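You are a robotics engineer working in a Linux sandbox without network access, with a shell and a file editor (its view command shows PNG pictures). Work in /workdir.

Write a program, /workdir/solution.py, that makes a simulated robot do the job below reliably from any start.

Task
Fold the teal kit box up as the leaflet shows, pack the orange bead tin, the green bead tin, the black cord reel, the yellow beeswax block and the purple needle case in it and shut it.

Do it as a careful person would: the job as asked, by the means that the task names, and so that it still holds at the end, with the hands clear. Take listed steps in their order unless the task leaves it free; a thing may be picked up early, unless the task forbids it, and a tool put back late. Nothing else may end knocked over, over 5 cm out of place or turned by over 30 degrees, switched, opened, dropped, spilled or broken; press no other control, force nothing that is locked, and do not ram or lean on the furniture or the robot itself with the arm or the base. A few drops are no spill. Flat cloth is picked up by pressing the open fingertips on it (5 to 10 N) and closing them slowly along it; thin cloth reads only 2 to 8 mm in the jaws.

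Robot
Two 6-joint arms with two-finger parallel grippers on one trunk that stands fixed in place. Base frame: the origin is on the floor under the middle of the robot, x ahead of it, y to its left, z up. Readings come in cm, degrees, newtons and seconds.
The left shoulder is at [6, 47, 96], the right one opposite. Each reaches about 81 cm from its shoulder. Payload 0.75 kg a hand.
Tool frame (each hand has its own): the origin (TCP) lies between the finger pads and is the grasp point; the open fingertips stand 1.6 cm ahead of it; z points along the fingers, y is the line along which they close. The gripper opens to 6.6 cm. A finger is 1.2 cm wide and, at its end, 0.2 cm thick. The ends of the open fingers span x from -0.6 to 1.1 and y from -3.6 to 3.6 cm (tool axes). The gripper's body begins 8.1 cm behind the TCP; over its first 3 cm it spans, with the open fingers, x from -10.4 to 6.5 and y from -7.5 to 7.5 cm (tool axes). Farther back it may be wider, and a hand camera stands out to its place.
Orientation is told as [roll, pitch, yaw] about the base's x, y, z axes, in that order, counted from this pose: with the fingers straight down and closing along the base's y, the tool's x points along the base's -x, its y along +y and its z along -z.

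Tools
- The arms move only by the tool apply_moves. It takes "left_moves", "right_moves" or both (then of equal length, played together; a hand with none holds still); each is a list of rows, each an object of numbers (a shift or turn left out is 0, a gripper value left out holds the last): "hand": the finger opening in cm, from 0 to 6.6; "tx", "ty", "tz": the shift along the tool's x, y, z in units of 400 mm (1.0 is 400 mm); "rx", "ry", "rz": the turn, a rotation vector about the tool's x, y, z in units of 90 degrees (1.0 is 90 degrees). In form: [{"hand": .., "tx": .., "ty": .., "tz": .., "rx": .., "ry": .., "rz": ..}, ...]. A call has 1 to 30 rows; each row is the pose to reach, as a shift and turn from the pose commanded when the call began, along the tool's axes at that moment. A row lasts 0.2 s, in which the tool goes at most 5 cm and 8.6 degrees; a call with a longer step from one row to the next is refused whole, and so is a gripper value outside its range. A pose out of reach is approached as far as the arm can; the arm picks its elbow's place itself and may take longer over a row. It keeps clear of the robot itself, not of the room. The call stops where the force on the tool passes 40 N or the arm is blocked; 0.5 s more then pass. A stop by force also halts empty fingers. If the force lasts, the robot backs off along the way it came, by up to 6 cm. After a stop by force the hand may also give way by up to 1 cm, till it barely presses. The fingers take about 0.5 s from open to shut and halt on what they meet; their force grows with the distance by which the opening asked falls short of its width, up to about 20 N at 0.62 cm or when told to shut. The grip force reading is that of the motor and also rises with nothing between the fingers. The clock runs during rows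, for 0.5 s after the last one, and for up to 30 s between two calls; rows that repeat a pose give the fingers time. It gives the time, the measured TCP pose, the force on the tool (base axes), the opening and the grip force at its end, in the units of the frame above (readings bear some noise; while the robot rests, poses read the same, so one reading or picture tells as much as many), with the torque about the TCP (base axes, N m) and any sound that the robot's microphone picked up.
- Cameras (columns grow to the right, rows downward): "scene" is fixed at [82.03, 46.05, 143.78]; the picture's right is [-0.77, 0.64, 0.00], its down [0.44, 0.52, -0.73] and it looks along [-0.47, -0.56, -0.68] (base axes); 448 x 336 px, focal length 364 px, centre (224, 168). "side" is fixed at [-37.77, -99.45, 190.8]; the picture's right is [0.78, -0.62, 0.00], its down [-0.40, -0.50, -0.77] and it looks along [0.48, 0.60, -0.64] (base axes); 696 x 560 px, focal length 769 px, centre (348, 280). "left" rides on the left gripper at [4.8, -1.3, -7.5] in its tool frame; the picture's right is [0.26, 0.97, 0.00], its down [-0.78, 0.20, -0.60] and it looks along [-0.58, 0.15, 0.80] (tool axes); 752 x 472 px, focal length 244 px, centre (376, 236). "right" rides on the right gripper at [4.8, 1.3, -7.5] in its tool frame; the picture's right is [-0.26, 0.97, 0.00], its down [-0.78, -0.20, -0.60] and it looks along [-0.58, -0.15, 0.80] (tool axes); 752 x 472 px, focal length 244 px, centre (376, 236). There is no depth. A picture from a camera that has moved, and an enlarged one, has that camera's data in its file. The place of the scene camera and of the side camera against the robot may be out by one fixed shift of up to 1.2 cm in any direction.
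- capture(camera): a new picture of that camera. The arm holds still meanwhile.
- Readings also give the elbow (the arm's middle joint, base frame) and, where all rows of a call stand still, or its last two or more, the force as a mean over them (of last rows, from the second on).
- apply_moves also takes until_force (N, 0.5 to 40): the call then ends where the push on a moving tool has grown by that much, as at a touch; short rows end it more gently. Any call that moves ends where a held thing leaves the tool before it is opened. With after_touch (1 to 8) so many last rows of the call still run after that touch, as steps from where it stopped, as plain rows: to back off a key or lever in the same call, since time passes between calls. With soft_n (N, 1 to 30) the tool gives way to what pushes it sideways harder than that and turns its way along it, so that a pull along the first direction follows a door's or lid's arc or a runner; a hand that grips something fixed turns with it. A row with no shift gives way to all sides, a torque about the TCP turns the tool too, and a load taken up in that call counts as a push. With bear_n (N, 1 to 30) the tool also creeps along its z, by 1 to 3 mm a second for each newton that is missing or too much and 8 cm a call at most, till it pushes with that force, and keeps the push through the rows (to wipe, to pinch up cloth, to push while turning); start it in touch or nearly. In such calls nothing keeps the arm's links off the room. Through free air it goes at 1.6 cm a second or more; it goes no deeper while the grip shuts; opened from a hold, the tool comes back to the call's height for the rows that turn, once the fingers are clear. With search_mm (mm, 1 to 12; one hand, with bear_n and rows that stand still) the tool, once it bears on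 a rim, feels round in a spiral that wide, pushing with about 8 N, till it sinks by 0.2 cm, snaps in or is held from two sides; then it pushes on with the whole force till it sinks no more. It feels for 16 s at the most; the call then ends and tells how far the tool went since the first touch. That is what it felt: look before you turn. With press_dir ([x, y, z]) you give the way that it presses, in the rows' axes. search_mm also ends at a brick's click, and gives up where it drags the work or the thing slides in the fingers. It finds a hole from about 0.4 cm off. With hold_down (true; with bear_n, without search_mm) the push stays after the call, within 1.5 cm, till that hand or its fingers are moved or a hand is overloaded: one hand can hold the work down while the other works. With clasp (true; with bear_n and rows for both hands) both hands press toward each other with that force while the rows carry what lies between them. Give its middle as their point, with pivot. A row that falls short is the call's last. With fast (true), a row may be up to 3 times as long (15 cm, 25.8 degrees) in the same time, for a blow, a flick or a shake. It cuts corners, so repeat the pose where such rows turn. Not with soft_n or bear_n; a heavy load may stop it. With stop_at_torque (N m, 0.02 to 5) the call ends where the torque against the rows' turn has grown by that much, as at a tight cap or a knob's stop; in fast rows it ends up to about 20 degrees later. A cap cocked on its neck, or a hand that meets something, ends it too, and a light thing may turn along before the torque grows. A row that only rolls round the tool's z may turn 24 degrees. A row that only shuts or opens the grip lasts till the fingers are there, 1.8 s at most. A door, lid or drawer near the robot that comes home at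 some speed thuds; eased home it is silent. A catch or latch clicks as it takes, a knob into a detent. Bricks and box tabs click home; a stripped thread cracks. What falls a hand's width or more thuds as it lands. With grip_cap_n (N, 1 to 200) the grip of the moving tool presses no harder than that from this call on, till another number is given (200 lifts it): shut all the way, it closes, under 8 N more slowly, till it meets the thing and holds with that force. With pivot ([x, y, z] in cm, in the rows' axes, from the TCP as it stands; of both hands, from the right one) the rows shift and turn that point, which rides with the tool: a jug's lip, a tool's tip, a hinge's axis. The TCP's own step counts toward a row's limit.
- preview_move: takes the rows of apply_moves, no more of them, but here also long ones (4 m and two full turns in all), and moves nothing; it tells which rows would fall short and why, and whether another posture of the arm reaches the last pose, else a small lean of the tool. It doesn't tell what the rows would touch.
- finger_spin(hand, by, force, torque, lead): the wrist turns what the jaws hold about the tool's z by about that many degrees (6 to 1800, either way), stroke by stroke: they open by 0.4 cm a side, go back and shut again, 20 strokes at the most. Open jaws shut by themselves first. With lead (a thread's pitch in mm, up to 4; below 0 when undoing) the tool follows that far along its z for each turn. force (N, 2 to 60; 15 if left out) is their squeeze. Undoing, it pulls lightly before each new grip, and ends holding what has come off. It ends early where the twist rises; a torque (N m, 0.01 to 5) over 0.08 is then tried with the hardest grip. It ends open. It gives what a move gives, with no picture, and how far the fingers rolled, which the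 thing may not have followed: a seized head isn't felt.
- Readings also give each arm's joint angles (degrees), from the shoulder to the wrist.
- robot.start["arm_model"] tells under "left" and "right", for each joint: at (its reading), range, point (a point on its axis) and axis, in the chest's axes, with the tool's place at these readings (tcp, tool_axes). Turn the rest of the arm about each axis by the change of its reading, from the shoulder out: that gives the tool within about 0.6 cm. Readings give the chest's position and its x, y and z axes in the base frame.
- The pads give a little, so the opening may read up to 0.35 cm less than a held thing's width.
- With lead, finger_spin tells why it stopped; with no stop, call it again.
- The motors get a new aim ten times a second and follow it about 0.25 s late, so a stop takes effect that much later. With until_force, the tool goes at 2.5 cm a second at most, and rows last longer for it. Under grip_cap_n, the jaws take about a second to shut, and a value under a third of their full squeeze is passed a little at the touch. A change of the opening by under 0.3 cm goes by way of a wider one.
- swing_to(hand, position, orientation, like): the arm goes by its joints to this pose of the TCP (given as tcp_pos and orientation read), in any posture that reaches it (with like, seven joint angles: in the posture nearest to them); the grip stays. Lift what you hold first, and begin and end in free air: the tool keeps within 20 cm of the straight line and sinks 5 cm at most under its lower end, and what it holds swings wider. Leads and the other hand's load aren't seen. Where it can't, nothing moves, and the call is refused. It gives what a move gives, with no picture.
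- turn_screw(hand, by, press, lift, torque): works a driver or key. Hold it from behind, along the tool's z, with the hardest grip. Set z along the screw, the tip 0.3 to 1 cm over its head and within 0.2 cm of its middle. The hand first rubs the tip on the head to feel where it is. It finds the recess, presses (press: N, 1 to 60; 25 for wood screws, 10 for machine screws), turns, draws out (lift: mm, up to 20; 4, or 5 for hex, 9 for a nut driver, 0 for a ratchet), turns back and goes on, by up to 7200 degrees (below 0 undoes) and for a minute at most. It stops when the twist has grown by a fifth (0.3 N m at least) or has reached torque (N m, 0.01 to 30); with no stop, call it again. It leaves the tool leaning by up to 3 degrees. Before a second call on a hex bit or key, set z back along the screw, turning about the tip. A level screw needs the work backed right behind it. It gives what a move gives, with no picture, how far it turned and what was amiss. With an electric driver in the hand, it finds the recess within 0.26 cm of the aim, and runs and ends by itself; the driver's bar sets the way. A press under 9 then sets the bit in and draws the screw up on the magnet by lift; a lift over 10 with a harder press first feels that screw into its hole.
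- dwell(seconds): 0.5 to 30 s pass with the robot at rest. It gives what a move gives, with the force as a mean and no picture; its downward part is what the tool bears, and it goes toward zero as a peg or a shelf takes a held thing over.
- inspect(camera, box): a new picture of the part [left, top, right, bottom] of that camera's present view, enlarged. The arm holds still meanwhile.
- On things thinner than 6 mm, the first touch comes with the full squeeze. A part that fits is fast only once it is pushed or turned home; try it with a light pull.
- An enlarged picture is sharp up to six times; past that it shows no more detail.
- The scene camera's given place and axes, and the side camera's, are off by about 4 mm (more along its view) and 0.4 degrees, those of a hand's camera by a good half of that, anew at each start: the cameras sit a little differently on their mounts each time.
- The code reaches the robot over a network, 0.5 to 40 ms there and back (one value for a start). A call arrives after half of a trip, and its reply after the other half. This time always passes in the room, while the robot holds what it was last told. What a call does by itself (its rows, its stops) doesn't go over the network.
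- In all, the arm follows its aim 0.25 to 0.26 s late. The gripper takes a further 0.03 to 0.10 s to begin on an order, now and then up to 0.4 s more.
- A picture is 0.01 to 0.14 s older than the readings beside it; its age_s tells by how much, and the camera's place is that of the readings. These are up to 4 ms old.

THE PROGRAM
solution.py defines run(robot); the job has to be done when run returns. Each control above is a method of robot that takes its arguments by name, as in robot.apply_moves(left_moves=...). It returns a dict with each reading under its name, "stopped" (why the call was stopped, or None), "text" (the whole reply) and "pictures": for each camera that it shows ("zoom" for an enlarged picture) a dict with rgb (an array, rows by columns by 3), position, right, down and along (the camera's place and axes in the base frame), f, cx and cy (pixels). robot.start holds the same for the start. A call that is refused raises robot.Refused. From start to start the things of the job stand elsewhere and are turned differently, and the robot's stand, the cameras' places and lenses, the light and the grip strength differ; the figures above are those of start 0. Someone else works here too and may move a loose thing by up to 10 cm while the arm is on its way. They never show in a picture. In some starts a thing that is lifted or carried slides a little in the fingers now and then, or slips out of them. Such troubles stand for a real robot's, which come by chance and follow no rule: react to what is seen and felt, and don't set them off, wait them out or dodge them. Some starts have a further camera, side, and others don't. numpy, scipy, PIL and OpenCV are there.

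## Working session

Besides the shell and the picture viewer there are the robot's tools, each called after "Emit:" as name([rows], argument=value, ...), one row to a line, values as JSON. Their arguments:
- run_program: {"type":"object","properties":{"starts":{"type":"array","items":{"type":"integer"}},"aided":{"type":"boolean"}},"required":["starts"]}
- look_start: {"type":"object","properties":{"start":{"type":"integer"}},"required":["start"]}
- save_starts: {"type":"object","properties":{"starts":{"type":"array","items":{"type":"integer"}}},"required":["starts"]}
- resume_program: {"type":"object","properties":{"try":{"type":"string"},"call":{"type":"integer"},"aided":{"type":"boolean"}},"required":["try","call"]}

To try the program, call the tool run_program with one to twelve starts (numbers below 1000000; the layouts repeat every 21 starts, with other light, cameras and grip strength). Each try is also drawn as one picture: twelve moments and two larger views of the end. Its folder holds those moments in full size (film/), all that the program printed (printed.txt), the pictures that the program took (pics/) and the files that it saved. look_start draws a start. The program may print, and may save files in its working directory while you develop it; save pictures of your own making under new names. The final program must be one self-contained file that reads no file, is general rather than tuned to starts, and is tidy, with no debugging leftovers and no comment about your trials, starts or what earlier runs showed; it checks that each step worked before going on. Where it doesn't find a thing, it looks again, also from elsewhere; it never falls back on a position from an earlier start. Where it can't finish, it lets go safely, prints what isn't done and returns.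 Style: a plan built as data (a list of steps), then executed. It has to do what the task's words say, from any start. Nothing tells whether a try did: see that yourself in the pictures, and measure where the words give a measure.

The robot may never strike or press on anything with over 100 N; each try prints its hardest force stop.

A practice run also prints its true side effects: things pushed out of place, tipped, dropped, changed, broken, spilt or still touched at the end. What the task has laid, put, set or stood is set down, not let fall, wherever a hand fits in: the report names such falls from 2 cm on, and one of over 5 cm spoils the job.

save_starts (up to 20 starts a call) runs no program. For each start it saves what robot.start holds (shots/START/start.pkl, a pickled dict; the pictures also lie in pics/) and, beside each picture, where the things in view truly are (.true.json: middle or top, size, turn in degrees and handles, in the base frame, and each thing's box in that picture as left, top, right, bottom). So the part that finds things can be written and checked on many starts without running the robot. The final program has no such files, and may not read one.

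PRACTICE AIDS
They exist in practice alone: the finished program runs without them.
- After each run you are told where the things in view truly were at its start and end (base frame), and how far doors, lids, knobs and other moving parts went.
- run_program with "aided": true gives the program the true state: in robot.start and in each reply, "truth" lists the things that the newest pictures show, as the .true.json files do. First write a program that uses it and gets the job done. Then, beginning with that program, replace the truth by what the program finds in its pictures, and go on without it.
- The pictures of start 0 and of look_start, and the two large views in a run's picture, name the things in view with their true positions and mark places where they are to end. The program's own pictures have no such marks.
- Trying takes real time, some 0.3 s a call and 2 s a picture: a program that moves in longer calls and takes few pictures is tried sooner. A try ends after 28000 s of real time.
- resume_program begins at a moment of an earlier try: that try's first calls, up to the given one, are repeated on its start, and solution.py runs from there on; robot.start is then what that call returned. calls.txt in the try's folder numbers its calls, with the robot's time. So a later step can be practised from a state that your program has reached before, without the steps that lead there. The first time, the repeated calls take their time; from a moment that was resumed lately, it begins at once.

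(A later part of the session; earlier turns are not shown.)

```bash
cd /workdir && cat src/e_job.py; cat mk.py; cat dev/harness.py; cat lg.sh; ls dev
```

```text
# ---------------------------------------------------------------- where the box can stand

GRID = np.mgrid[28:59:2, -2:47:2, -180:180:10]
PLACES = GRID.reshape(3, -1).T.astype(float)
PARKS = {'left': Way(np.array([28.0, 48, 108]), FINGERS_DOWN, ZERO),
         'right': Way(np.array([30.0, -46, 108]), FINGERS_DOWN, ZERO)}


def grid_links():
    """Pairs of neighbouring places, and how far the card shifts and turns between them."""
    cells, links = np.indices(GRID.shape[1:]).reshape(3, -1).T, []
    for step in np.mgrid[-1:2, -1:2, -1:2].reshape(3, -1).T[14:]:
        ends = cells + step
        ends[:, 2] %= GRID.shape[3]
        keep = np.flatnonzero(np.all((ends >= 0) & (ends < GRID.shape[1:]), 1))
        links.append((keep, np.ravel_multi_index(ends[keep].T, GRID.shape[1:]), np.tile(step * [2, 2, 2.5], (len(keep), 1))))
    return [np.concatenate(part) for part in zip(*links)]


LINKS = grid_links()


BALANCE, SLUGGISHNESS = np.array([0, 4.5]), 170


def handles(box):
    """Ways to take hold of the box at the origin: pinching a raised side, or pressing on the flat card."""
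    pinches, spots = [], [BALANCE]
    for side, sign in (('left', -1), ('right', 1)):
        if box[side + ' side'] > 45:
            spot = along_card((2.8, box[side + ' side']), face=0)
            pinches += [Way(on_table(((8.65 + spot[0]) * sign, 1), spot[1]), aim_tool(-UP, X * flip), grip=0) for flip in (1, -1)]
        elif box[side + ' side'] < 8:
            spots += [(10.7 * sign, -8.6), (10.7 * sign, 8.4)]
    return pinches + [Way(on_table(spot, CARD), aim_tool(-UP, Y * flip), grip=0.8)
                      for spot in spots for flip in (1, -1) if len(pinches) < 4]


def trailing(hold):
    """The links that flat card follows when it is dragged by one spot, and so trails behind it."""
    first, _, step = LINKS
    spot, spin = hold.point[:2], np.radians(step[:, 2] * 4)
    lever = spot - BALANCE
    arm = (lever @ [1, 1j]) * np.exp(1j * (np.radians(PLACES[first, 2]) + spin / 2))
    swing = np.imag(np.conj(arm) * (step[:, :2] @ [1, 1j])) + spin * (lever @ spot)
    return abs(swing / (lever @ lever + SLUGGISHNESS) - spin) < 0.035


def fingertips(ways):
    """The low places where the fingers will be."""
    tips = np.array([way.tcp + way.rot @ (TIPS + Y * side * (way.grip or 0) / 2 * 1.4) for way in ways for side in (1, -1)])
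    return tips[tips[:, 2] < TABLE + 3] if len(tips) else np.zeros((0, 3))


# ---------------------------------------------------------------- the job

class Job:
    """What is known about the box, the things and the room, and the moves that all tasks share."""

    def __init__(self, robot):
        self.robot, self.room = robot, Room()
        self.left, self.right = self.arms = Arm(robot, 'left'), Arm(robot, 'right')
        self.box, self.things, self.views, self.parked, self.maps = None, {}, [], set(), {}
        self.active = self.left

    def note(self, *values):
        pass

    # ------------------------------------------------------------ getting about

    def travel(self, arm, way, alone=True):
        """Goes by the joints to a waypoint in free air, over the lowest arch that clears everything."""
        other = self.arms[arm is self.left]
        if alone and other.side not in self.parked:
            self.travel(other, PARKS[other.side], alone=False)
            self.parked.add(other.side)
        self.parked.discard(arm.side)
        self.active = arm
        first, last, routes = arm.joints, inverse(arm.side, way.tcp, way.rot)[0], []
        for before, after in ((0, 0), (0, 7), (7, 0), (7, 7), (0, 16), (16, 0), (16, 16), (28, 28)):
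            corners = [first, first - np.radians(before) * np.eye(6)[1], last - np.radians(after) * np.eye(6)[1], last]
            poses = [forward(arm.side, q)[:2] for q in densify(corners, 0.16)]
            room = self.room.clearance(arm.side, *map(np.array, zip(*poses)), self.box)
            spare = min(0, room.min() - min(2, room[0], room[-1]) + 0.3)
            routes.append((spare, [corners[i] for i, lift in ((1, before), (2, after)) if lift]))
            if spare == 0:
                break
        for q in max(routes, key=lambda route: route[0])[1]:
            arm.swing(Way(*forward(arm.side, q)[:2], ZERO))
        arm.swing(way._replace(grip=None, force=ZERO))

    def let_go(self):
        """Opens both hands where they are and lifts them clear."""
        for arm in self.arms:
            for _ in range(2):
                try:
                    if arm.side not in self.parked:
                        arm.rise(min(max(12, arm.way.point[2] - TABLE + 3), 25))
                    break
                except Trouble:
                    continue

    # ------------------------------------------------------------ looking

    def shoot(self, arm, points=None):
        if arm.width < WIDE - 0.2:
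            arm.move(arm.way.opened(WIDE), hold=1)
        if points is None:
            return View(self.robot.capture(camera=arm.side)['pictures'][arm.side], arm)
        return View(self.robot.inspect(camera=arm.side, box=zoom_box(arm, points))['pictures']['zoom'], arm)

    def visit(self, lookouts, score):
        """Goes to the best lookout that the arm finds a way to."""
        for _ in range(4):
            best = score.argmax()
            try:
                self.travel(lookouts.arm, lookouts.way(best))
                return best
            except Trouble:
                score = score - 9 * (norm(lookouts.joints - lookouts.joints[best], axis=1) < 0.5)
        raise Trouble(f'the {lookouts.arm.side} hand gets to no place to look from')

    def scan(self, arm, area, views, count):
        """Adds pictures until each point of an area has been seen twice from nearby, or for `count` times."""
        spots = area[np.linspace(0, len(area) - 1, 9).astype(int)]
        lookouts = Lookouts(arm, self.room, self.box, spots, (32, 42), (0, 22))
        sees = lookouts.sees(area) & (norm(area - lookouts.eyes[:, None], axis=2) < 48)
        for _ in range(count):
            seen = sum((np.isfinite(view.colours(area[None])[0, :, 0]) & (norm(area - view.eye, axis=1) < 48)
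                        for view in views), np.zeros(len(area)))
            gain = sees @ np.clip(2 - seen, 0, 2) ** 2 / len(area)
            if gain.max() < 0.04:
                break
            self.visit(lookouts, gain - 0.02 * lookouts.effort)
            views.append(self.shoot(arm))

    @staticmethod
    def match_blank(guesses, view):
        """The best fit of the flat blank to one picture whose camera may be well off."""
        fits = []
        for guess in guesses:
            box = refine(guess, [view], guess.state, FLAT_DOUBT, (2.5, 1.6, 0.8, 0.4, 0.2, 0.15), wobble=LOOSE_CAMERA)[0]
            found, due = agreement(box, [view])
            fits.append((found.sum() - 0.4 * due.sum(), found.sum() / max(due.sum(), 60), box, view.match(box, 0.15)))
            view.wobble = np.zeros(6)
            view.pose_camera()
        return max(fits, key=lambda fit: fit[0])[1:]

    def find_blank(self):
        """Finds the flat blank, from high above the table."""
        area = grid_points((22, -10), (11, 15), 4, 0).reshape(-1, 3)
        lookouts = Lookouts(self.left, self.room, None, [on_table((43, y)) for y in (6, 16, 26)], (48,), (0, 15, 25))
        score = lookouts.sees(area).mean(1) - 0.1 * lookouts.effort
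        for _ in range(5):
            used = self.visit(lookouts, score)
            view, scene = self.shoot(self.left), View(self.robot.capture(camera='scene')['pictures']['scene'])
            guesses = search(Box([42, 18] + [0] * (STATE - 2)), [view, scene], 20)
            share, box, match = self.match_blank([fine for guess in guesses for fine in search(guess, [view], 4, 0)], view)
            if share > 0.65:
                return box, match
            score -= 0.5 * (norm(lookouts.joints - lookouts.joints[used], axis=1) < 1)
        raise Trouble("the flat box isn't to be seen")

    def calibrate(self):
        """Learns the arms' zero errors and the cameras' seats from varied pictures of the blank."""
        self.box, first = self.find_blank()
        matches, points = [first], self.box.points(EDGES[::12])
        spots = [self.box.at(x, y) for x, y in ((0, 5), (-9, -6), (9, -6), (-8, 17), (8, 17))]
        for arm, distances, slants in ((self.left, (22, 30), (0, 20, 35)), (self.right, (24, 32, 42), (0, 20, 35, 50))):
            lookouts = Lookouts(arm, self.room, self.box, spots, distances, slants)
            worth = lookouts.sees(points).mean(1) / norm(lookouts.eyes - points.mean(0), axis=1)
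            novelty, chosen = np.full(len(worth), 2.0), []
            for _ in range(7):
                chosen.append((worth * novelty).argmax())
                novelty = np.minimum(novelty, norm((lookouts.joints - lookouts.joints[chosen[-1]]) * [2, 2, 2, 1.3, 1.6, 0.6], axis=1))
            for i in sorted(chosen, key=lambda i: -lookouts.joints[i, 5] * np.sign(arm.joints[5])):
                self.visit(lookouts, -norm(lookouts.joints - lookouts.joints[i], axis=1))
                view = self.shoot(arm)
                share, _, match = self.match_blank(search(self.box, [view], 8, 10), view)
                matches += [match] * int(share > 0.6)
            if sum(match.view.arm is arm for match in matches) < 3:
                raise Trouble(f"the {arm.side} hand's camera doesn't make out the box")
        for scale in (3, 1, 0.3, 0.08):
            self.box = adjust(self.box, matches, self.box.state, FLAT_DOUBT, scale, arms=self.arms)[0]
        for arm in self.arms:
            arm.take_stock()
        self.views = [match.view for match in matches]

    def survey(self):
        """Calibrates, maps the table and finds the five things."""
        self.calibrate()
        self.scan(self.right, grid_points((25, -26), (11, 11), 4, 0).reshape(-1, 3), self.views, 4)
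        self.scan(self.left, grid_points((28, 18), (12, 10), 4, 0).reshape(-1, 3), self.views, 2)
        self.room.chart(self.views, self.box)
        self.spot(THINGS, self.views)
        for thing in THINGS:
            if thing not in self.things:
                self.seek(thing)
        self.rightmost = min(place[1] for place in self.things.values())

    def spot(self, things, views):
        """Notes where these things show in the pictures, and tells whether all of them did."""
        top = TopView(views, MAP_POINTS + UP * 1.9, self.room.bare(self.box))
        allowed = (self.room.to_clutter > 1.5) & (MAP_POINTS[..., 0] > 20) & (MAP_POINTS[..., 1] > -32)
        spots = {thing: spot_thing(thing, top, allowed) for thing in things}
        for thing, spot in spots.items():
            if spot is not None:
                like = top.like(thing) * (norm(top.points[..., :2] - spot, axis=2) < thing.radius + 0.3)
                offsets = (top.points[..., :2] - spot) @ [1, 1j]
                self.things[thing] = np.array([*spot, np.degrees(np.angle(np.sum(like * offsets ** 2))) / 2])
        return all(spot is not None for spot in spots.values())

    def seek(self, thing):
        """Looks for a thing round where it was last seen, then all over the table."""
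        middles = [self.things[thing][:2]] * (thing in self.things) + [(42, -10), (42, 12), (42, 32)]
        for middle in middles:
            views = []
            area = grid_points(np.subtract(middle, 16), (9, 9), 4, 0).reshape(-1, 3)
            self.scan(self.left if middle[1] > 5 else self.right, area[(area[:, 0] > 22) & (area[:, 0] < 66)], views, 3)
            if views and self.spot([thing], views):
                return
        raise Trouble(f"the {thing.name} isn't to be found")

    def look(self, expected=None, arm=None):
        """Fits the model to new pictures; the creases that were worked on may be far from what is expected."""
        expected, arm = expected or {}, arm or self.left
        prior = self.box.folded(expected)
        doubt = np.array([3, 3, 10] + [(40, 9)[name == 'inner wall'] if name in expected else
                                       3 if abs(prior[name]) > 0.5 else 0.05 for name in NAMES[1:]], float)
        worked = CARRIED[EDGE_PANEL][:, [NAMES.index(name) for name in expected]].any(1)
        outline, focus = prior.points(EDGES[::10]), prior.points(EDGES[worked | ~worked.any()][::4])
        lookouts = Lookouts(arm, self.room, prior, [outline.mean(0), (outline.mean(0) + focus.mean(0)) / 2], (30, 37), (0, 17, 32))
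        score = (lookouts.sees(outline).mean(1) + lookouts.sees(focus).mean(1) - 0.07 * lookouts.effort
                 - 0.006 * norm(lookouts.eyes - focus.mean(0), axis=1) - 0.5 * lookouts.sights[:, 2])
        self.views = []
        for count in range(5):
            used = self.visit(lookouts, score)
            score -= 0.6 * (lookouts.sights @ lookouts.sights[used] > cos(26))
            self.views = self.views[-2:] + [self.shoot(arm, outline if count < 2 else None)]
            fits = [fit_box(prior, self.views, doubt)]
            if fits[0][2] < 0.8:
                starts = [prior] + [self.box] * (count > 0)
                fits += [fit_box(guess, self.views, doubt if count < 2 else np.maximum(doubt, 6))
                         for start in starts for guess in search(start, self.views, 12, 30, 1)]
            box, spread, share = max(fits, key=lambda fit: merit(fit[0], self.views))
            self.note('look', count, share, spread[[SLOT[name] for name in expected]])
            if share > 0.8 - 0.07 * count and all(spread[SLOT[name]] < 1.2 + 2 * count for name in expected if name in SEEN_WELL):
                self.box = box
                return
        raise Trouble("the box can't be made out")

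    # ------------------------------------------------------------ moving the box

    def loose_things(self):
        return [thing for thing in self.things if not self.inside(thing)]

    def inside(self, thing):
        x, y, _ = (on_table(self.things[thing]) - self.box.origin) @ self.box.axes
        return abs(x) < 7.3 and -4.4 < y < 4.8

    def in_the_way(self, points, places, margin):
        """For each loose thing, at which places of the box some of its low points would touch it."""
        points, axes = points[points[:, 2] < TABLE + 3], turn(places[:, 2:] * UP)
        return {thing: distance_to(np.einsum('ni,nij->nj', on_table(self.things[thing]) - places * [1, 1, 0], axes), points)
                < thing.radius + margin for thing in self.loose_things()}

    def fitness(self, task, box, places):
        """The leeway that a task has at each place of the box, for each of its choices."""
        box = box.moved(ZERO)
        return np.array([np.min([self.room.leeway_at(side, ways, places) for side, ways in task.course(box, choice).items()]
                                + [np.full(len(places), 9.0)], 0) for choice in task.choices])

    def workspace(self, task):
        """The card and the fingertips' places in a task, for the box at the origin."""
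        box = self.box.moved(ZERO)
< truncated lines 278-357 >
...thing for thing, touched in self.in_the_way(points, places, 0.8).items() if touched.any()]
        for thing in blocking:
            spots = self.free_spots(thing, swept)
            spots[:, 3] += 0.3 * spots[:, 1] + 0.1 * norm(spots[:, :2] - self.things[thing][:2], axis=1)
            self.note('aside', thing.name)
            self.transfer(thing, spots, 0)
        return bool(blocking)

    def make_ready(self, tasks):
        """Brings the box to a place where the first task can be done, and tells how to do it there."""
        for _ in range(7):
            if self.ready(tasks[0]):
                if self.clear_away(self.workspace(tasks[0]), self.box.place[None]):
                    self.look()
                if self.ready(tasks[0]):
                    return tasks[0].choices[self.fitness(tasks[0], self.box, self.box.place[None]).argmax()]
            arm, hold, places = self.choose_route(tasks)
            if self.clear_away(self.box.moved(ZERO).points(FACES), places[min(2, len(places) - 1):]):
                self.look()
            self.slide(arm, hold, places)
            self.look()
        raise Trouble(f"the box doesn't get to a place for the {tasks[0].name}")

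    # ------------------------------------------------------------ moving the things

    def free_spots(self, thing, taken):
        """Places on the table for a thing, as rows of x, y, direction and cost."""
        spots = grid_points((29, self.rightmost), (13, 14), 2.5, 0).reshape(-1, 3)
        others = np.array([on_table(place) for other, place in self.things.items() if other is not thing])
        room = np.minimum.reduce([distance_to(spots, taken) - 1, distance_to(spots, others) - 1.5,
                                  lookup(self.room.to_clutter, spots)]) - thing.radius
        return np.array([(x, y, angle, -min(spare, 4)) for (x, y, _), spare in zip(spots, room) if spare > 1.5
                         for angle in range(0, 360, 45)]).reshape(-1, 4)

    def grasps(self, thing, arm):
        """Ways to grasp the thing where it lies, for the thing at the origin, each with its cost."""
        place = self.things[thing]
        others = [(on_table(spot), other.radius * 0.9) for other, spot in self.things.items() if other is not thing]
        card, options = self.box.points(FACES), []
        low_card = card[card[:, 2] < TABLE + 6]
        for closing in range(0, 360, 15 if thing.length == thing.width else 90):
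            across = thing.width if closing % 180 else thing.length
            opening = min(WIDE, across + 2)
            tips = on_table(place) + np.outer([1, -1], level(place[2] + closing)) * (opening / 2 + 0.4)
            room = min(distance_to(tips, low_card).min() - 0.5, *[norm(tips - at, axis=1).min() - radius for at, radius in others])
            for lean in (0, -12, 12, -24, 24, -35, 35):
                way = Way(on_table(ZERO, 0.55 + 0.6 * abs(sin(lean))), turn(level(closing) * lean) @ aim_tool(-UP, level(closing)), grip=opening)
                spare = self.room.leeway_at(arm.side, [way, way.shifted(UP * 7)], place[None])[0]
                if spare > 0.4:
                    options.append((abs(lean) / 8 + 4 * (across > thing.width) - min(spare, 2.5) - 3 * min(room, 1.5), closing, way))
        return options

    def choose_transfer(self, thing, targets, floor):
        """The arm, the grasp and the target for the cheapest way of moving a thing to one of the targets."""
        options, place = [], self.things[thing]
        for arm in self.arms:
            grasps = sorted(self.grasps(thing, arm), key=lambda option: option[0])
            for cost, closing, way in grasps[:None if floor else 12]:
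                places = targets[:, :3] - UP * (closing + 90 if thing.length == thing.width else 0)
                spare = self.room.leeway_at(arm.side, [way, way.shifted(UP * 6)], places)
                costs = cost + targets[:, 3] - np.minimum(spare, 2.5) + abs(wrap(places[:, 2] - place[2])) / 120
                if not (floor and closing % 180 == 0 and thing.length != thing.width):
                    options += [(costs[i] + (arm is self.right), arm, way, places[i]) for i in np.argsort(costs) if spare[i] > 0.4][:6]
        for _, arm, way, target in sorted(options, key=lambda option: option[0])[:150]:
            for height in (3.0, 5.3)[bool(floor):]:
                ends = [way.shifted(UP * height).placed(spot) for spot in (place, target)]
                path = between(*ends, 3, 20)
                room = self.room.clearance(arm.side, np.array([w.tcp for w in path]), np.array([w.rot for w in path]), self.box, 0)
                if room.min() > -0.1:
                    return arm, way, target, height
        return None

    def transfer(self, thing, targets, floor):
        """Moves a thing to the best of some targets; False if no hand can get it to any of them."""
        for _ in range(4):
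            choice = self.choose_transfer(thing, targets, floor) if len(targets) else None
            if not choice:
                return False
            arm, way, target, height = choice
            before = self.things[thing]
            self.travel(arm, way.placed(before).shifted(UP * 7))
            seen = measure_thing(thing, self.shoot(arm), before[:2], self.room.bare(self.box))
            self.note('measured', arm.side, before, seen, target)
            if seen is None:
                self.seek(thing)
                continue
            seen[2] = before[2] + wrap(seen[2] - before[2], 90) * (thing.length != thing.width)
            self.things[thing] = seen
            if norm(seen[:2] - before[:2]) < 1.5 and abs(seen[2] - before[2]) < 20:
                break
        self.carry(arm, thing, way.placed(self.things[thing]), way.placed(target).shifted(UP * floor), height - floor)
        self.things[thing] = target.copy()
        return True

    def carry(self, arm, thing, pick, put, height):
        """Picks a thing up, carries it low and sets it down."""
        arm.settle(pick.shifted(UP * 2.6), within=0.15)
        arm.move(pick, step=1, hold=1)
        arm.move(pick.opened(0), hold=3, grip_cap_n=12)
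        width, above = arm.width, put.shifted(UP * height).opened(0)
        for way in (None, pick._replace(point=np.append(pick.point[:2], above.point[2]), grip=0), above):
            if way:
                arm.move(way, step=2.2)
            self.note('carry', arm.width)
            if not thing.width - 0.5 < arm.width < thing.length + 0.3:
                raise Trouble(f"the {thing.name} isn't in the hand")
        arm.settle(above, within=0.15)
        arm.move(put.opened(0), step=1, hold=2)
        arm.move(put.opened(width + 0.9), hold=2, grip_cap_n=200)
        arm.move(put.shifted(UP * 6).opened(None))
        arm.rise(10)

    # ------------------------------------------------------------ carrying out the plan

    def attempt(self, tasks):
        """One go at the first of the tasks, and a look at what came of it."""
        task = tasks[0]
        try:
            choice = self.make_ready(tasks)
            expected = task.attempt(self, choice) or {}
        except Trouble as trouble:
            print(f'{task.name}: {trouble}')
            self.let_go()
            expected = {}
        self.look({name: expected.get(name, self.box[name]) for name in task.outcome})
        if isinstance(task, Pack) and not self.spot([task.thing], self.views):
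            self.seek(task.thing)

    def carry_out(self, tasks, later):
        """Works on a step's tasks, the handiest first, until all are done."""
        tries = {task: task.tries for task in tasks}
        while pending := [task for task in tasks if not task.done(self)]:
            pending.sort(key=lambda task: (tries[task] == task.tries, not self.ready(task)))
            if not tries[pending[0]]:
                raise Trouble(f"the {pending[0].name} doesn't stay as it should")
            tries[pending[0]] -= 1
            self.attempt(pending + later)


FLAT_DOUBT = np.array([20, 20, 30] + [0.01] * (STATE - 3))
LOOSE_CAMERA = np.array([2, 2, 2, 0.06, 0.06, 0.06])
SEEN_WELL = [name for name in NAMES if name not in ('wall top', 'inner wall', 'flap')]


def run(robot):
    job, plan = Job(robot), make_plan()
    try:
        job.survey()
        while plan:
            job.carry_out(plan[0][1], [task for _, tasks in plan[1:] for task in tasks])
            plan.pop(0)
    except Trouble as trouble:
        print(f'Stopped, because {trouble}. Not done: ' + '; '.join(text for text, _ in plan) + '.')
        job.let_go()
#!/usr/bin/env python3
"""mk.py final | mk.py STOP [LIMIT] [try call]"""
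import sys,glob,base64,py_compile,os,time
os.chdir('/workdir'); s=''.join(open(f).read() for f in sorted(glob.glob('src/*.py')))
if sys.argv[1]!='final':
    a=sys.argv[1:]; ck=base64.b64encode(open(f'runs/{a[2]}/ck_{a[3]}.pkl','rb').read()).decode() if len(a)>2 else ''
    s+=f'\nSTOP={a[0]}\nLIMIT={a[1] if len(a)>1 else 3000}\nCALL0={a[3] if ck else 0}\nCK={ck!r}\n'+open('dev/harness.py').read()
    if os.path.exists('dev/extra.py'): s+=open('dev/extra.py').read()
open('solution.py','w').write(s); py_compile.compile('solution.py',doraise=True); print(time.strftime('%H:%M'),len(s.splitlines()))


# ---- development harness
import time as _time, pickle as _pickle, base64 as _b64, traceback as _tb, zlib as _zlib
SHORT=dict(zip(NAMES[1:],'FW WT IW BW LID FL LS LF LB LW RS RF RB RW'.split()))
def _f(v):
    if isinstance(v,np.ndarray): return str(np.round(v,2).tolist()).replace(' ','')
    return '%.2f'%v if isinstance(v,(float,np.floating)) else str(v)
class Spy:
    def __init__(s,r): s.r,s.start,s.Refused,s.n,s.T,s.t,s.pics=r,r.start,r.Refused,CALL0,{},r.start.get('time',0),0; s.eat(r.start)
    def eat(s,rep):
        s.t=rep.get('time',s.t)
        for t in rep.get('truth',[]): s.T[t['name'].replace('teal kit box ','').replace('lid wing','wing').replace('lid flap','flap')]=t
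    def __getattr__(s,name):
        def f(**k):
            s.n+=1; rep=getattr(s.r,name)(**k); s.eat(rep)
            if rep.get('stopped'): LOG.append('  STOP '+rep['stopped'][:130])
            if rep.get('heard'): LOG.append('  heard '+str(rep['heard']))
            return rep
        return f
LOG=[]
def _true(spy,names=None):
    T=spy.T
    if 'teal kit box' not in T: return ''
    b=T['teal kit box']; return ' '.join('%s%.0f'%(v,T[k]['now']) for k,v in SHORT.items() if k in T and (k in names if names else abs(T[k]['now'])>1))+' @%.1f,%.1f,%.0f t%.0f'%(*b['centre'][:2],b['yaw'],b['tilt'])
def _note(s,*v):
    a=s.active; names=list(getattr(s,'cur',Task).outcome)
    if names and names[0] in('wall top','front wall'): names=['front wall','wall top','inner wall']
    if names and names[0] in('back wall',): names=['back wall','lid','flap']
    LOG.append('  %d %s w%.2f g%.0f F%.0f | %s'%(s.robot.n,' '.join(map(_f,v)),a.width,a.squeeze,a.reply[a.side+'_contact_force'][2],_true(s.robot,names or ['x'])))
    open('log.txt','w').write('\n'.join(LOG))
Job.note=_note
def _state(job,plan):
    return dict(err=[a.errors for a in job.arms],box=job.box.state,things={t.name:p for t,p in job.things.items()},parked=job.parked,rightmost=job.rightmost,
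        clutter=_zlib.compress(np.packbits(job.room.to_clutter==0).tobytes()),edge=job.room.far_edge[0].astype(np.float16),table=job.room.table.astype(np.float16),step=len(plan),mount=[a.mount for a in job.arms],sent=[tuple(a.sent) for a in job.arms])
def _restore(job,plan,c):
    for a,e,m,sent in zip(job.arms,c['err'],c['mount'],c['sent']): a.errors=e; a.mount=m; a.take_stock(); a.sent=Way(*sent)
    job.box=Box(c['box']); job.things={t:c['things'][t.name] for t in THINGS}; job.parked=c['parked']; job.rightmost=c['rightmost']
    m=np.unpackbits(np.frombuffer(_zlib.decompress(c['clutter']),np.uint8))[:MAP_SHAPE[0]*MAP_SHAPE[1]].reshape(MAP_SHAPE)>0
    job.room.to_clutter=ndimage.distance_transform_edt(~m)*MAP_CELL; job.room.far_edge=np.tile(c['edge'].astype(float),(MAP_SHAPE[0],1)); job.room.table=c['table'].astype(float)
    del plan[:len(plan)-c['step']]
_attempt=Job.attempt
def _att(job,tasks):
    job.cur=tasks[0]; LOG.append('# %s call %d t=%.0f'%(tasks[0].name,job.robot.n,job.robot.t))
    open('ck_%d.pkl'%job.robot.n,'wb').write(_pickle.dumps(_state(job,job.plan)))
    try: _attempt(job,tasks)
    finally:
        LOG.append('= est '+' '.join('%s%.0f'%(v,job.box[k]) for k,v in SHORT.items() if abs(job.box[k])>1)+' @%.1f,%.1f,%.0f'%tuple(job.box.place)); LOG.append('= tru '+_true(job.robot))
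        SUM.append(SHORT.get(tasks[0].name,tasks[0].name.split()[0])+('%.0f'%job.box[tasks[0].name] if tasks[0].name in SHORT else '+' if tasks[0].done(job) else '-')); job.note('end')
    if _time.time()-T0>LIMIT: raise Trouble('dev time limit')
Job.attempt=_att
SUM=[]; T0=_time.time()
def print(*a): LOG.append('! '+' '.join(map(str,a))[:300]); SUM.append('!')
def run(robot):
    import builtins
    if CK:
        c=_pickle.loads(_b64.b64decode(CK)); robot.start['pictures']={s:dict(position=ZERO,right=X,down=Y,along=UP) for s in SHOULDER}
    job,plan=Job(Spy(robot)),make_plan(); job.plan=plan
    try:
        if CK: _restore(job,plan,c)
        else:
            job.survey(); T=job.robot.T
            LOG.append('survey '+_f(job.box.place)+' '+_true(job.robot)+' '+' '.join(_f(p[:2]-T[t.name]['centre'][:2]) for t,p in job.things.items() if t.name in T))
            cv2.imwrite('map.png',(np.exp(TopView(job.views,MAP_POINTS,job.room.bare(job.box)).light)*120*(1+0*MAP_POINTS[...,0])+100*(job.room.to_clutter==0))[::-1,::-1].clip(0,255).astype(np.uint8))
        while plan and len(make_plan())-len(plan)<STOP:
            job.carry_out(plan[0][1],[t for _,ts in plan[1:] for t in ts]); plan.pop(0)
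        open('ck_%d.pkl'%job.robot.n,'wb').write(_pickle.dumps(_state(job,plan)))
    except Trouble as e: LOG.append('TROUBLE %s'%e); SUM.append('TROUBLE %s'%str(e)[:80]); job.let_go()
    except Exception: LOG.append(_tb.format_exc()); SUM.append('CRASH '+_tb.format_exc()[-200:])
    open('log.txt','w').write('\n'.join(LOG))
    builtins.print(*SUM,'| calls',job.robot.n,'t %.0f real %.0f cpu %.0f'%(job.robot.t,_time.time()-T0,_time.process_time()))
#!/bin/bash
# lg.sh RUN START [grep -v pattern] [from] [count]
grep -v " end \| look \|^= est${3:+\\|$3}" runs/$1_start$2/log.txt | tail -n +${4:-1} | head -${5:-60} | cut -c1-150
d_tasks_lever.bak
d_tasks_pinch.bak
e1.py
e10.py
e11.py
e12.py
e13.py
e14.py
e15.py
e16.py
e17.py
e18.py
e19.py
e2.py
e20.py
e21.py
e22.py
e23.py
e24.py
e25.py
e26.py
e27.py
e28.py
e29.py
e3.py
e30.py
e31.py
e32.py
e33.py
e34.py
e35.py
e36.py
e37.py
e38.py
e39.py
e4.py
e40.py
e41.py
e42.py
e43.py
e44.py
e45.py
e46.py
e47.py
e48.py
e49.py
e5.py
e50.py
e51.py
e52.py
e6.py
e7.py
e8.py
e9.py
feas.py
feas2.py
feasmap.py
fit1.py
fit2.py
fit3.py
fit4.py
fit5.py
fit6.py
grid.py
harness.py
kin.py
lib0.py
lidlog.py
maps.py
mont.py
mot0.py
mot1.py
p2.py
prim.py
rect.py
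show.py
smoke.py
t1.py
t2.py
t3.py
t4.py
t5.py
tv.py
x1.py
```

```bash
cd /workdir && sed -n 275,362p src/e_job.py; sed -n 20,62p src/b_box.py
```

```text
    def workspace(self, task):
        """The card and the fingertips' places in a task, for the box at the origin."""
        box = self.box.moved(ZERO)
        return np.concatenate([box.points(FACES), fingertips(task.course(box, task.choices[0]).get('left', []))])

    def ready(self, task):
        here = self.box.place[None]
        return self.fitness(task, self.box, here).max() > 0.3 and self.room.gap_at(self.box, here)[0] > -1.5

    def choose_route(self, tasks):
        """The first stretch, in one hold, of the cheapest way to a place that suits the next tasks."""
        box, count = self.box, len(PLACES)
        gap = self.room.gap_at(box, PLACES)
        toll = (1 + 25 * np.clip(1.5 - gap, 0, 9) + 3 * sum(self.in_the_way(box.moved(ZERO).points(FACES), PLACES, 1.2).values())
                + 9 * np.clip(self.rightmost + 4 - PLACES[:, 1], 0, 9))
        holds, links, starts = [(arm, hold) for arm in self.arms for hold in handles(box)], [], []
        here = norm(wrap(PLACES - box.place) * [1, 1, 0.25], axis=1)
        for k, (arm, hold) in enumerate(holds):
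            held = self.room.leeway_at(arm.side, [hold, hold.shifted(UP * 6)], np.vstack([PLACES, box.place])) > 0.6
            usable = held[LINKS[0]] & held[LINKS[1]] & (trailing(hold) if hold.grip else True)
            first, last, step = (part[usable] for part in LINKS)
            length = norm(step * [1, 1, 2 if hold.grip else 1], axis=1) * (1 + (arm is self.right))
            links.append((first + k * count, last + k * count, length * (toll[first] + toll[last]) / 4))
            cells = np.flatnonzero(held[:-1])
            links.append((cells + k * count, cells + len(holds) * count, np.full(len(cells), 22.0)))
            if held[-1] and here[cells].min() < 4:
                starts.append(k * count + cells[here[cells].argmin()])
        if not starts:
            raise Trouble('the box is out of reach')
        first, last, cost = (np.concatenate(part) for part in zip(*links))
        graph = sparse.csr_matrix((cost, (first, last)), shape=(count * (len(holds) + 1),) * 2)
        costs, sources, _ = csgraph.dijkstra(graph, False, starts, return_predecessors=True, min_only=True)
        worth, still = np.zeros(count), np.ones(count, bool)
        for i, task in enumerate(tasks[:7]):
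            if task not in self.maps:
                self.maps[task] = np.minimum(self.fitness(task, box, PLACES).max(0), self.room.gap_at(box, PLACES) + 0.5)
            still &= self.maps[task] > (1.2 if i else 0.8)
            worth += still * (22 + 3 * np.minimum(self.maps[task], 3)) * bool(task.course(box, 1))
            box = box.folded(task.outcome)
        worth += (14 * np.minimum(self.maps[tasks[0]], 3) - 1e4 * (self.maps[tasks[0]] <= 0.8) - 3 * toll
                  - 35 * sum(self.in_the_way(self.workspace(tasks[0]), PLACES, 2).values()))
        totals = costs - np.tile(worth, len(holds) + 1)
        nodes = [totals.argmin()]
        if totals[nodes[0]] > 5e3:
            raise Trouble(f'there is no room to work on the {tasks[0].name}')
        while sources[nodes[0]] >= 0:
            nodes.insert(0, sources[nodes[0]])
        self.note('route', PLACES[nodes[-1] % count], self.maps[tasks[0]][nodes[-1] % count], costs[nodes[-1]], len({node // count for node in nodes}))
        k = nodes[0] // count
        stretch = nodes[:next((i for i, node in enumerate(nodes) if node // count != k), None)]
        return *holds[k], PLACES[np.array(stretch) % count]

    def slide(self, arm, hold, places):
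        """Slides the box through places."""
        first = hold.placed(self.box.place)
        path = [hold.placed(place) for place in places[min(1, len(places) - 1):]]
        self.travel(arm, first.shifted(UP * 7))
        if hold.grip:
            arm.settle(first.shifted(UP * 1.2), within=0.3, tries=1)
            arm.move(first, step=0.5)
            arm.bear(first, press=7, hold=3)
            arm.bear(*path, press=7, hold=3)
            self.note('dragged', hold.point[:2], places[-1], path[-1].point - arm.where().point)
            arm.bear(path[-1].shifted((path[-1].point - arm.where().point) * [1, 1, 0]), press=7, hold=3)
            arm.way = arm.where()
        else:
            arm.move(first.shifted(UP * 4).opened(4.5), first.opened(4.5), hold=1)
            arm.move(first, hold=2)
            if arm.width < 0.08:
                return arm.rise(9)
            arm.move(*[way.shifted(UP * 0.15) for way in [first] + path], angle=7)
            arm.move(path[-1], hold=1)
            arm.move(path[-1].opened(4.5), hold=1)
        arm.rise(9)
        packed = [thing for thing in self.things if self.inside(thing)]
        before, self.box = self.box, self.box.moved(places[-1])
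        for thing in packed:
            self.things[thing][:2] = self.box.at(*(on_table(self.things[thing]) - before.origin) @ before.axes)[:2]

    def clear_away(self, points, places):
        """Puts aside the things that these points of the box would touch at these places."""
        swept = np.concatenate([points @ turn(UP * place[2]).T + place * [1, 1, 0] for place in [self.box.place, *places]])
        blocking = [thing for thing, touched in self.in_the_way(points, places, 0.8).items() if touched.any()]
        for thing in blocking:
            spots = self.free_spots(thing, swept)
            spots[:, 3] += 0.3 * spots[:, 1] + 0.1 * norm(spots[:, :2] - self.things[thing][:2], axis=1)
            self.note('aside', thing.name)
            self.transfer(thing, spots, 0)
    }
    for name, s in (('left', -1), ('right', 1)):
        for part, parent, point, away, outline in (
                ('side', 'base', (8.65, 0), (1, 0), [(8.65, -6.1), (13, -6.1), (13, 6.15), (8.65, 6.15)]),
                ('front ear', name + ' side', (10.8, -6.1), (0, -1),
                 [(8.95, -6.1), (8.95, -11.65), (11.85, -11.65), (12.85, -9.7), (12.85, -6.1)]),
                ('back ear', name + ' side', (10.8, 6.15), (0, 1),
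                 [(8.95, 6.15), (8.95, 11.2), (11.8, 11.2), (12.85, 9.25), (12.85, 6.15)]),
                ('wing', 'lid', (8.2, 18), (1, 0),
                 [(8.2, 11.45), (9.4, 11.9), (10.3, 12.95), (11.75, 15.35), (11.75, 20.65), (8.2, 21.95)])):
            mirror = np.array([s, 1])
            panels[f'{name} {part}'] = (parent, mirror * point, mirror * away, [mirror * outline])
    return panels


PANELS = blank_panels()
NAMES = list(PANELS)
SLOT = {name: i + 2 for i, name in enumerate(NAMES) if i}  # a state is x, y, yaw and the creases' angles
STATE = len(NAMES) + 2


def blank_shapes():
    """Points along the card's edges, points on its faces, and the planes that bound each piece."""
    edges, faces, planes, owners = [], [], [], []
    for i, (_, _, _, outlines) in enumerate(PANELS.values()):
        for outline in outlines:
            corners = np.array(outline, float)
            bounds = [(0, 0, 1, CARD), (0, 0, -1, 0)]
            for a, b in zip(corners, np.roll(corners, -1, 0)):
                length = norm(b - a)
                along = (b - a) / length
                out = np.array([along[1], -along[0]])
                out *= np.sign(out @ (a - corners.mean(0)))
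                bounds.append((*out, 0, out @ a))
                if length > 1:
                    edges += [(i, *(a + along * t), z, *along, 0) for z in (0, CARD)
                              for t in np.linspace(0.3, length - 0.3, int(length / 0.55))]
            grid = np.mgrid[-12.6:13:1.4, -15.1:26:1.4].reshape(2, -1).T
            inside = np.all([grid @ bound[:2] < bound[3] for bound in bounds[2:]], 0)
            faces += [(i, *point, CARD / 2) for point in grid[inside]]
            planes.append(bounds + bounds[-1:] * (8 - len(bounds)))
            owners.append(i)
    return np.array(edges), np.array(faces), np.array(planes), np.array(owners)
```

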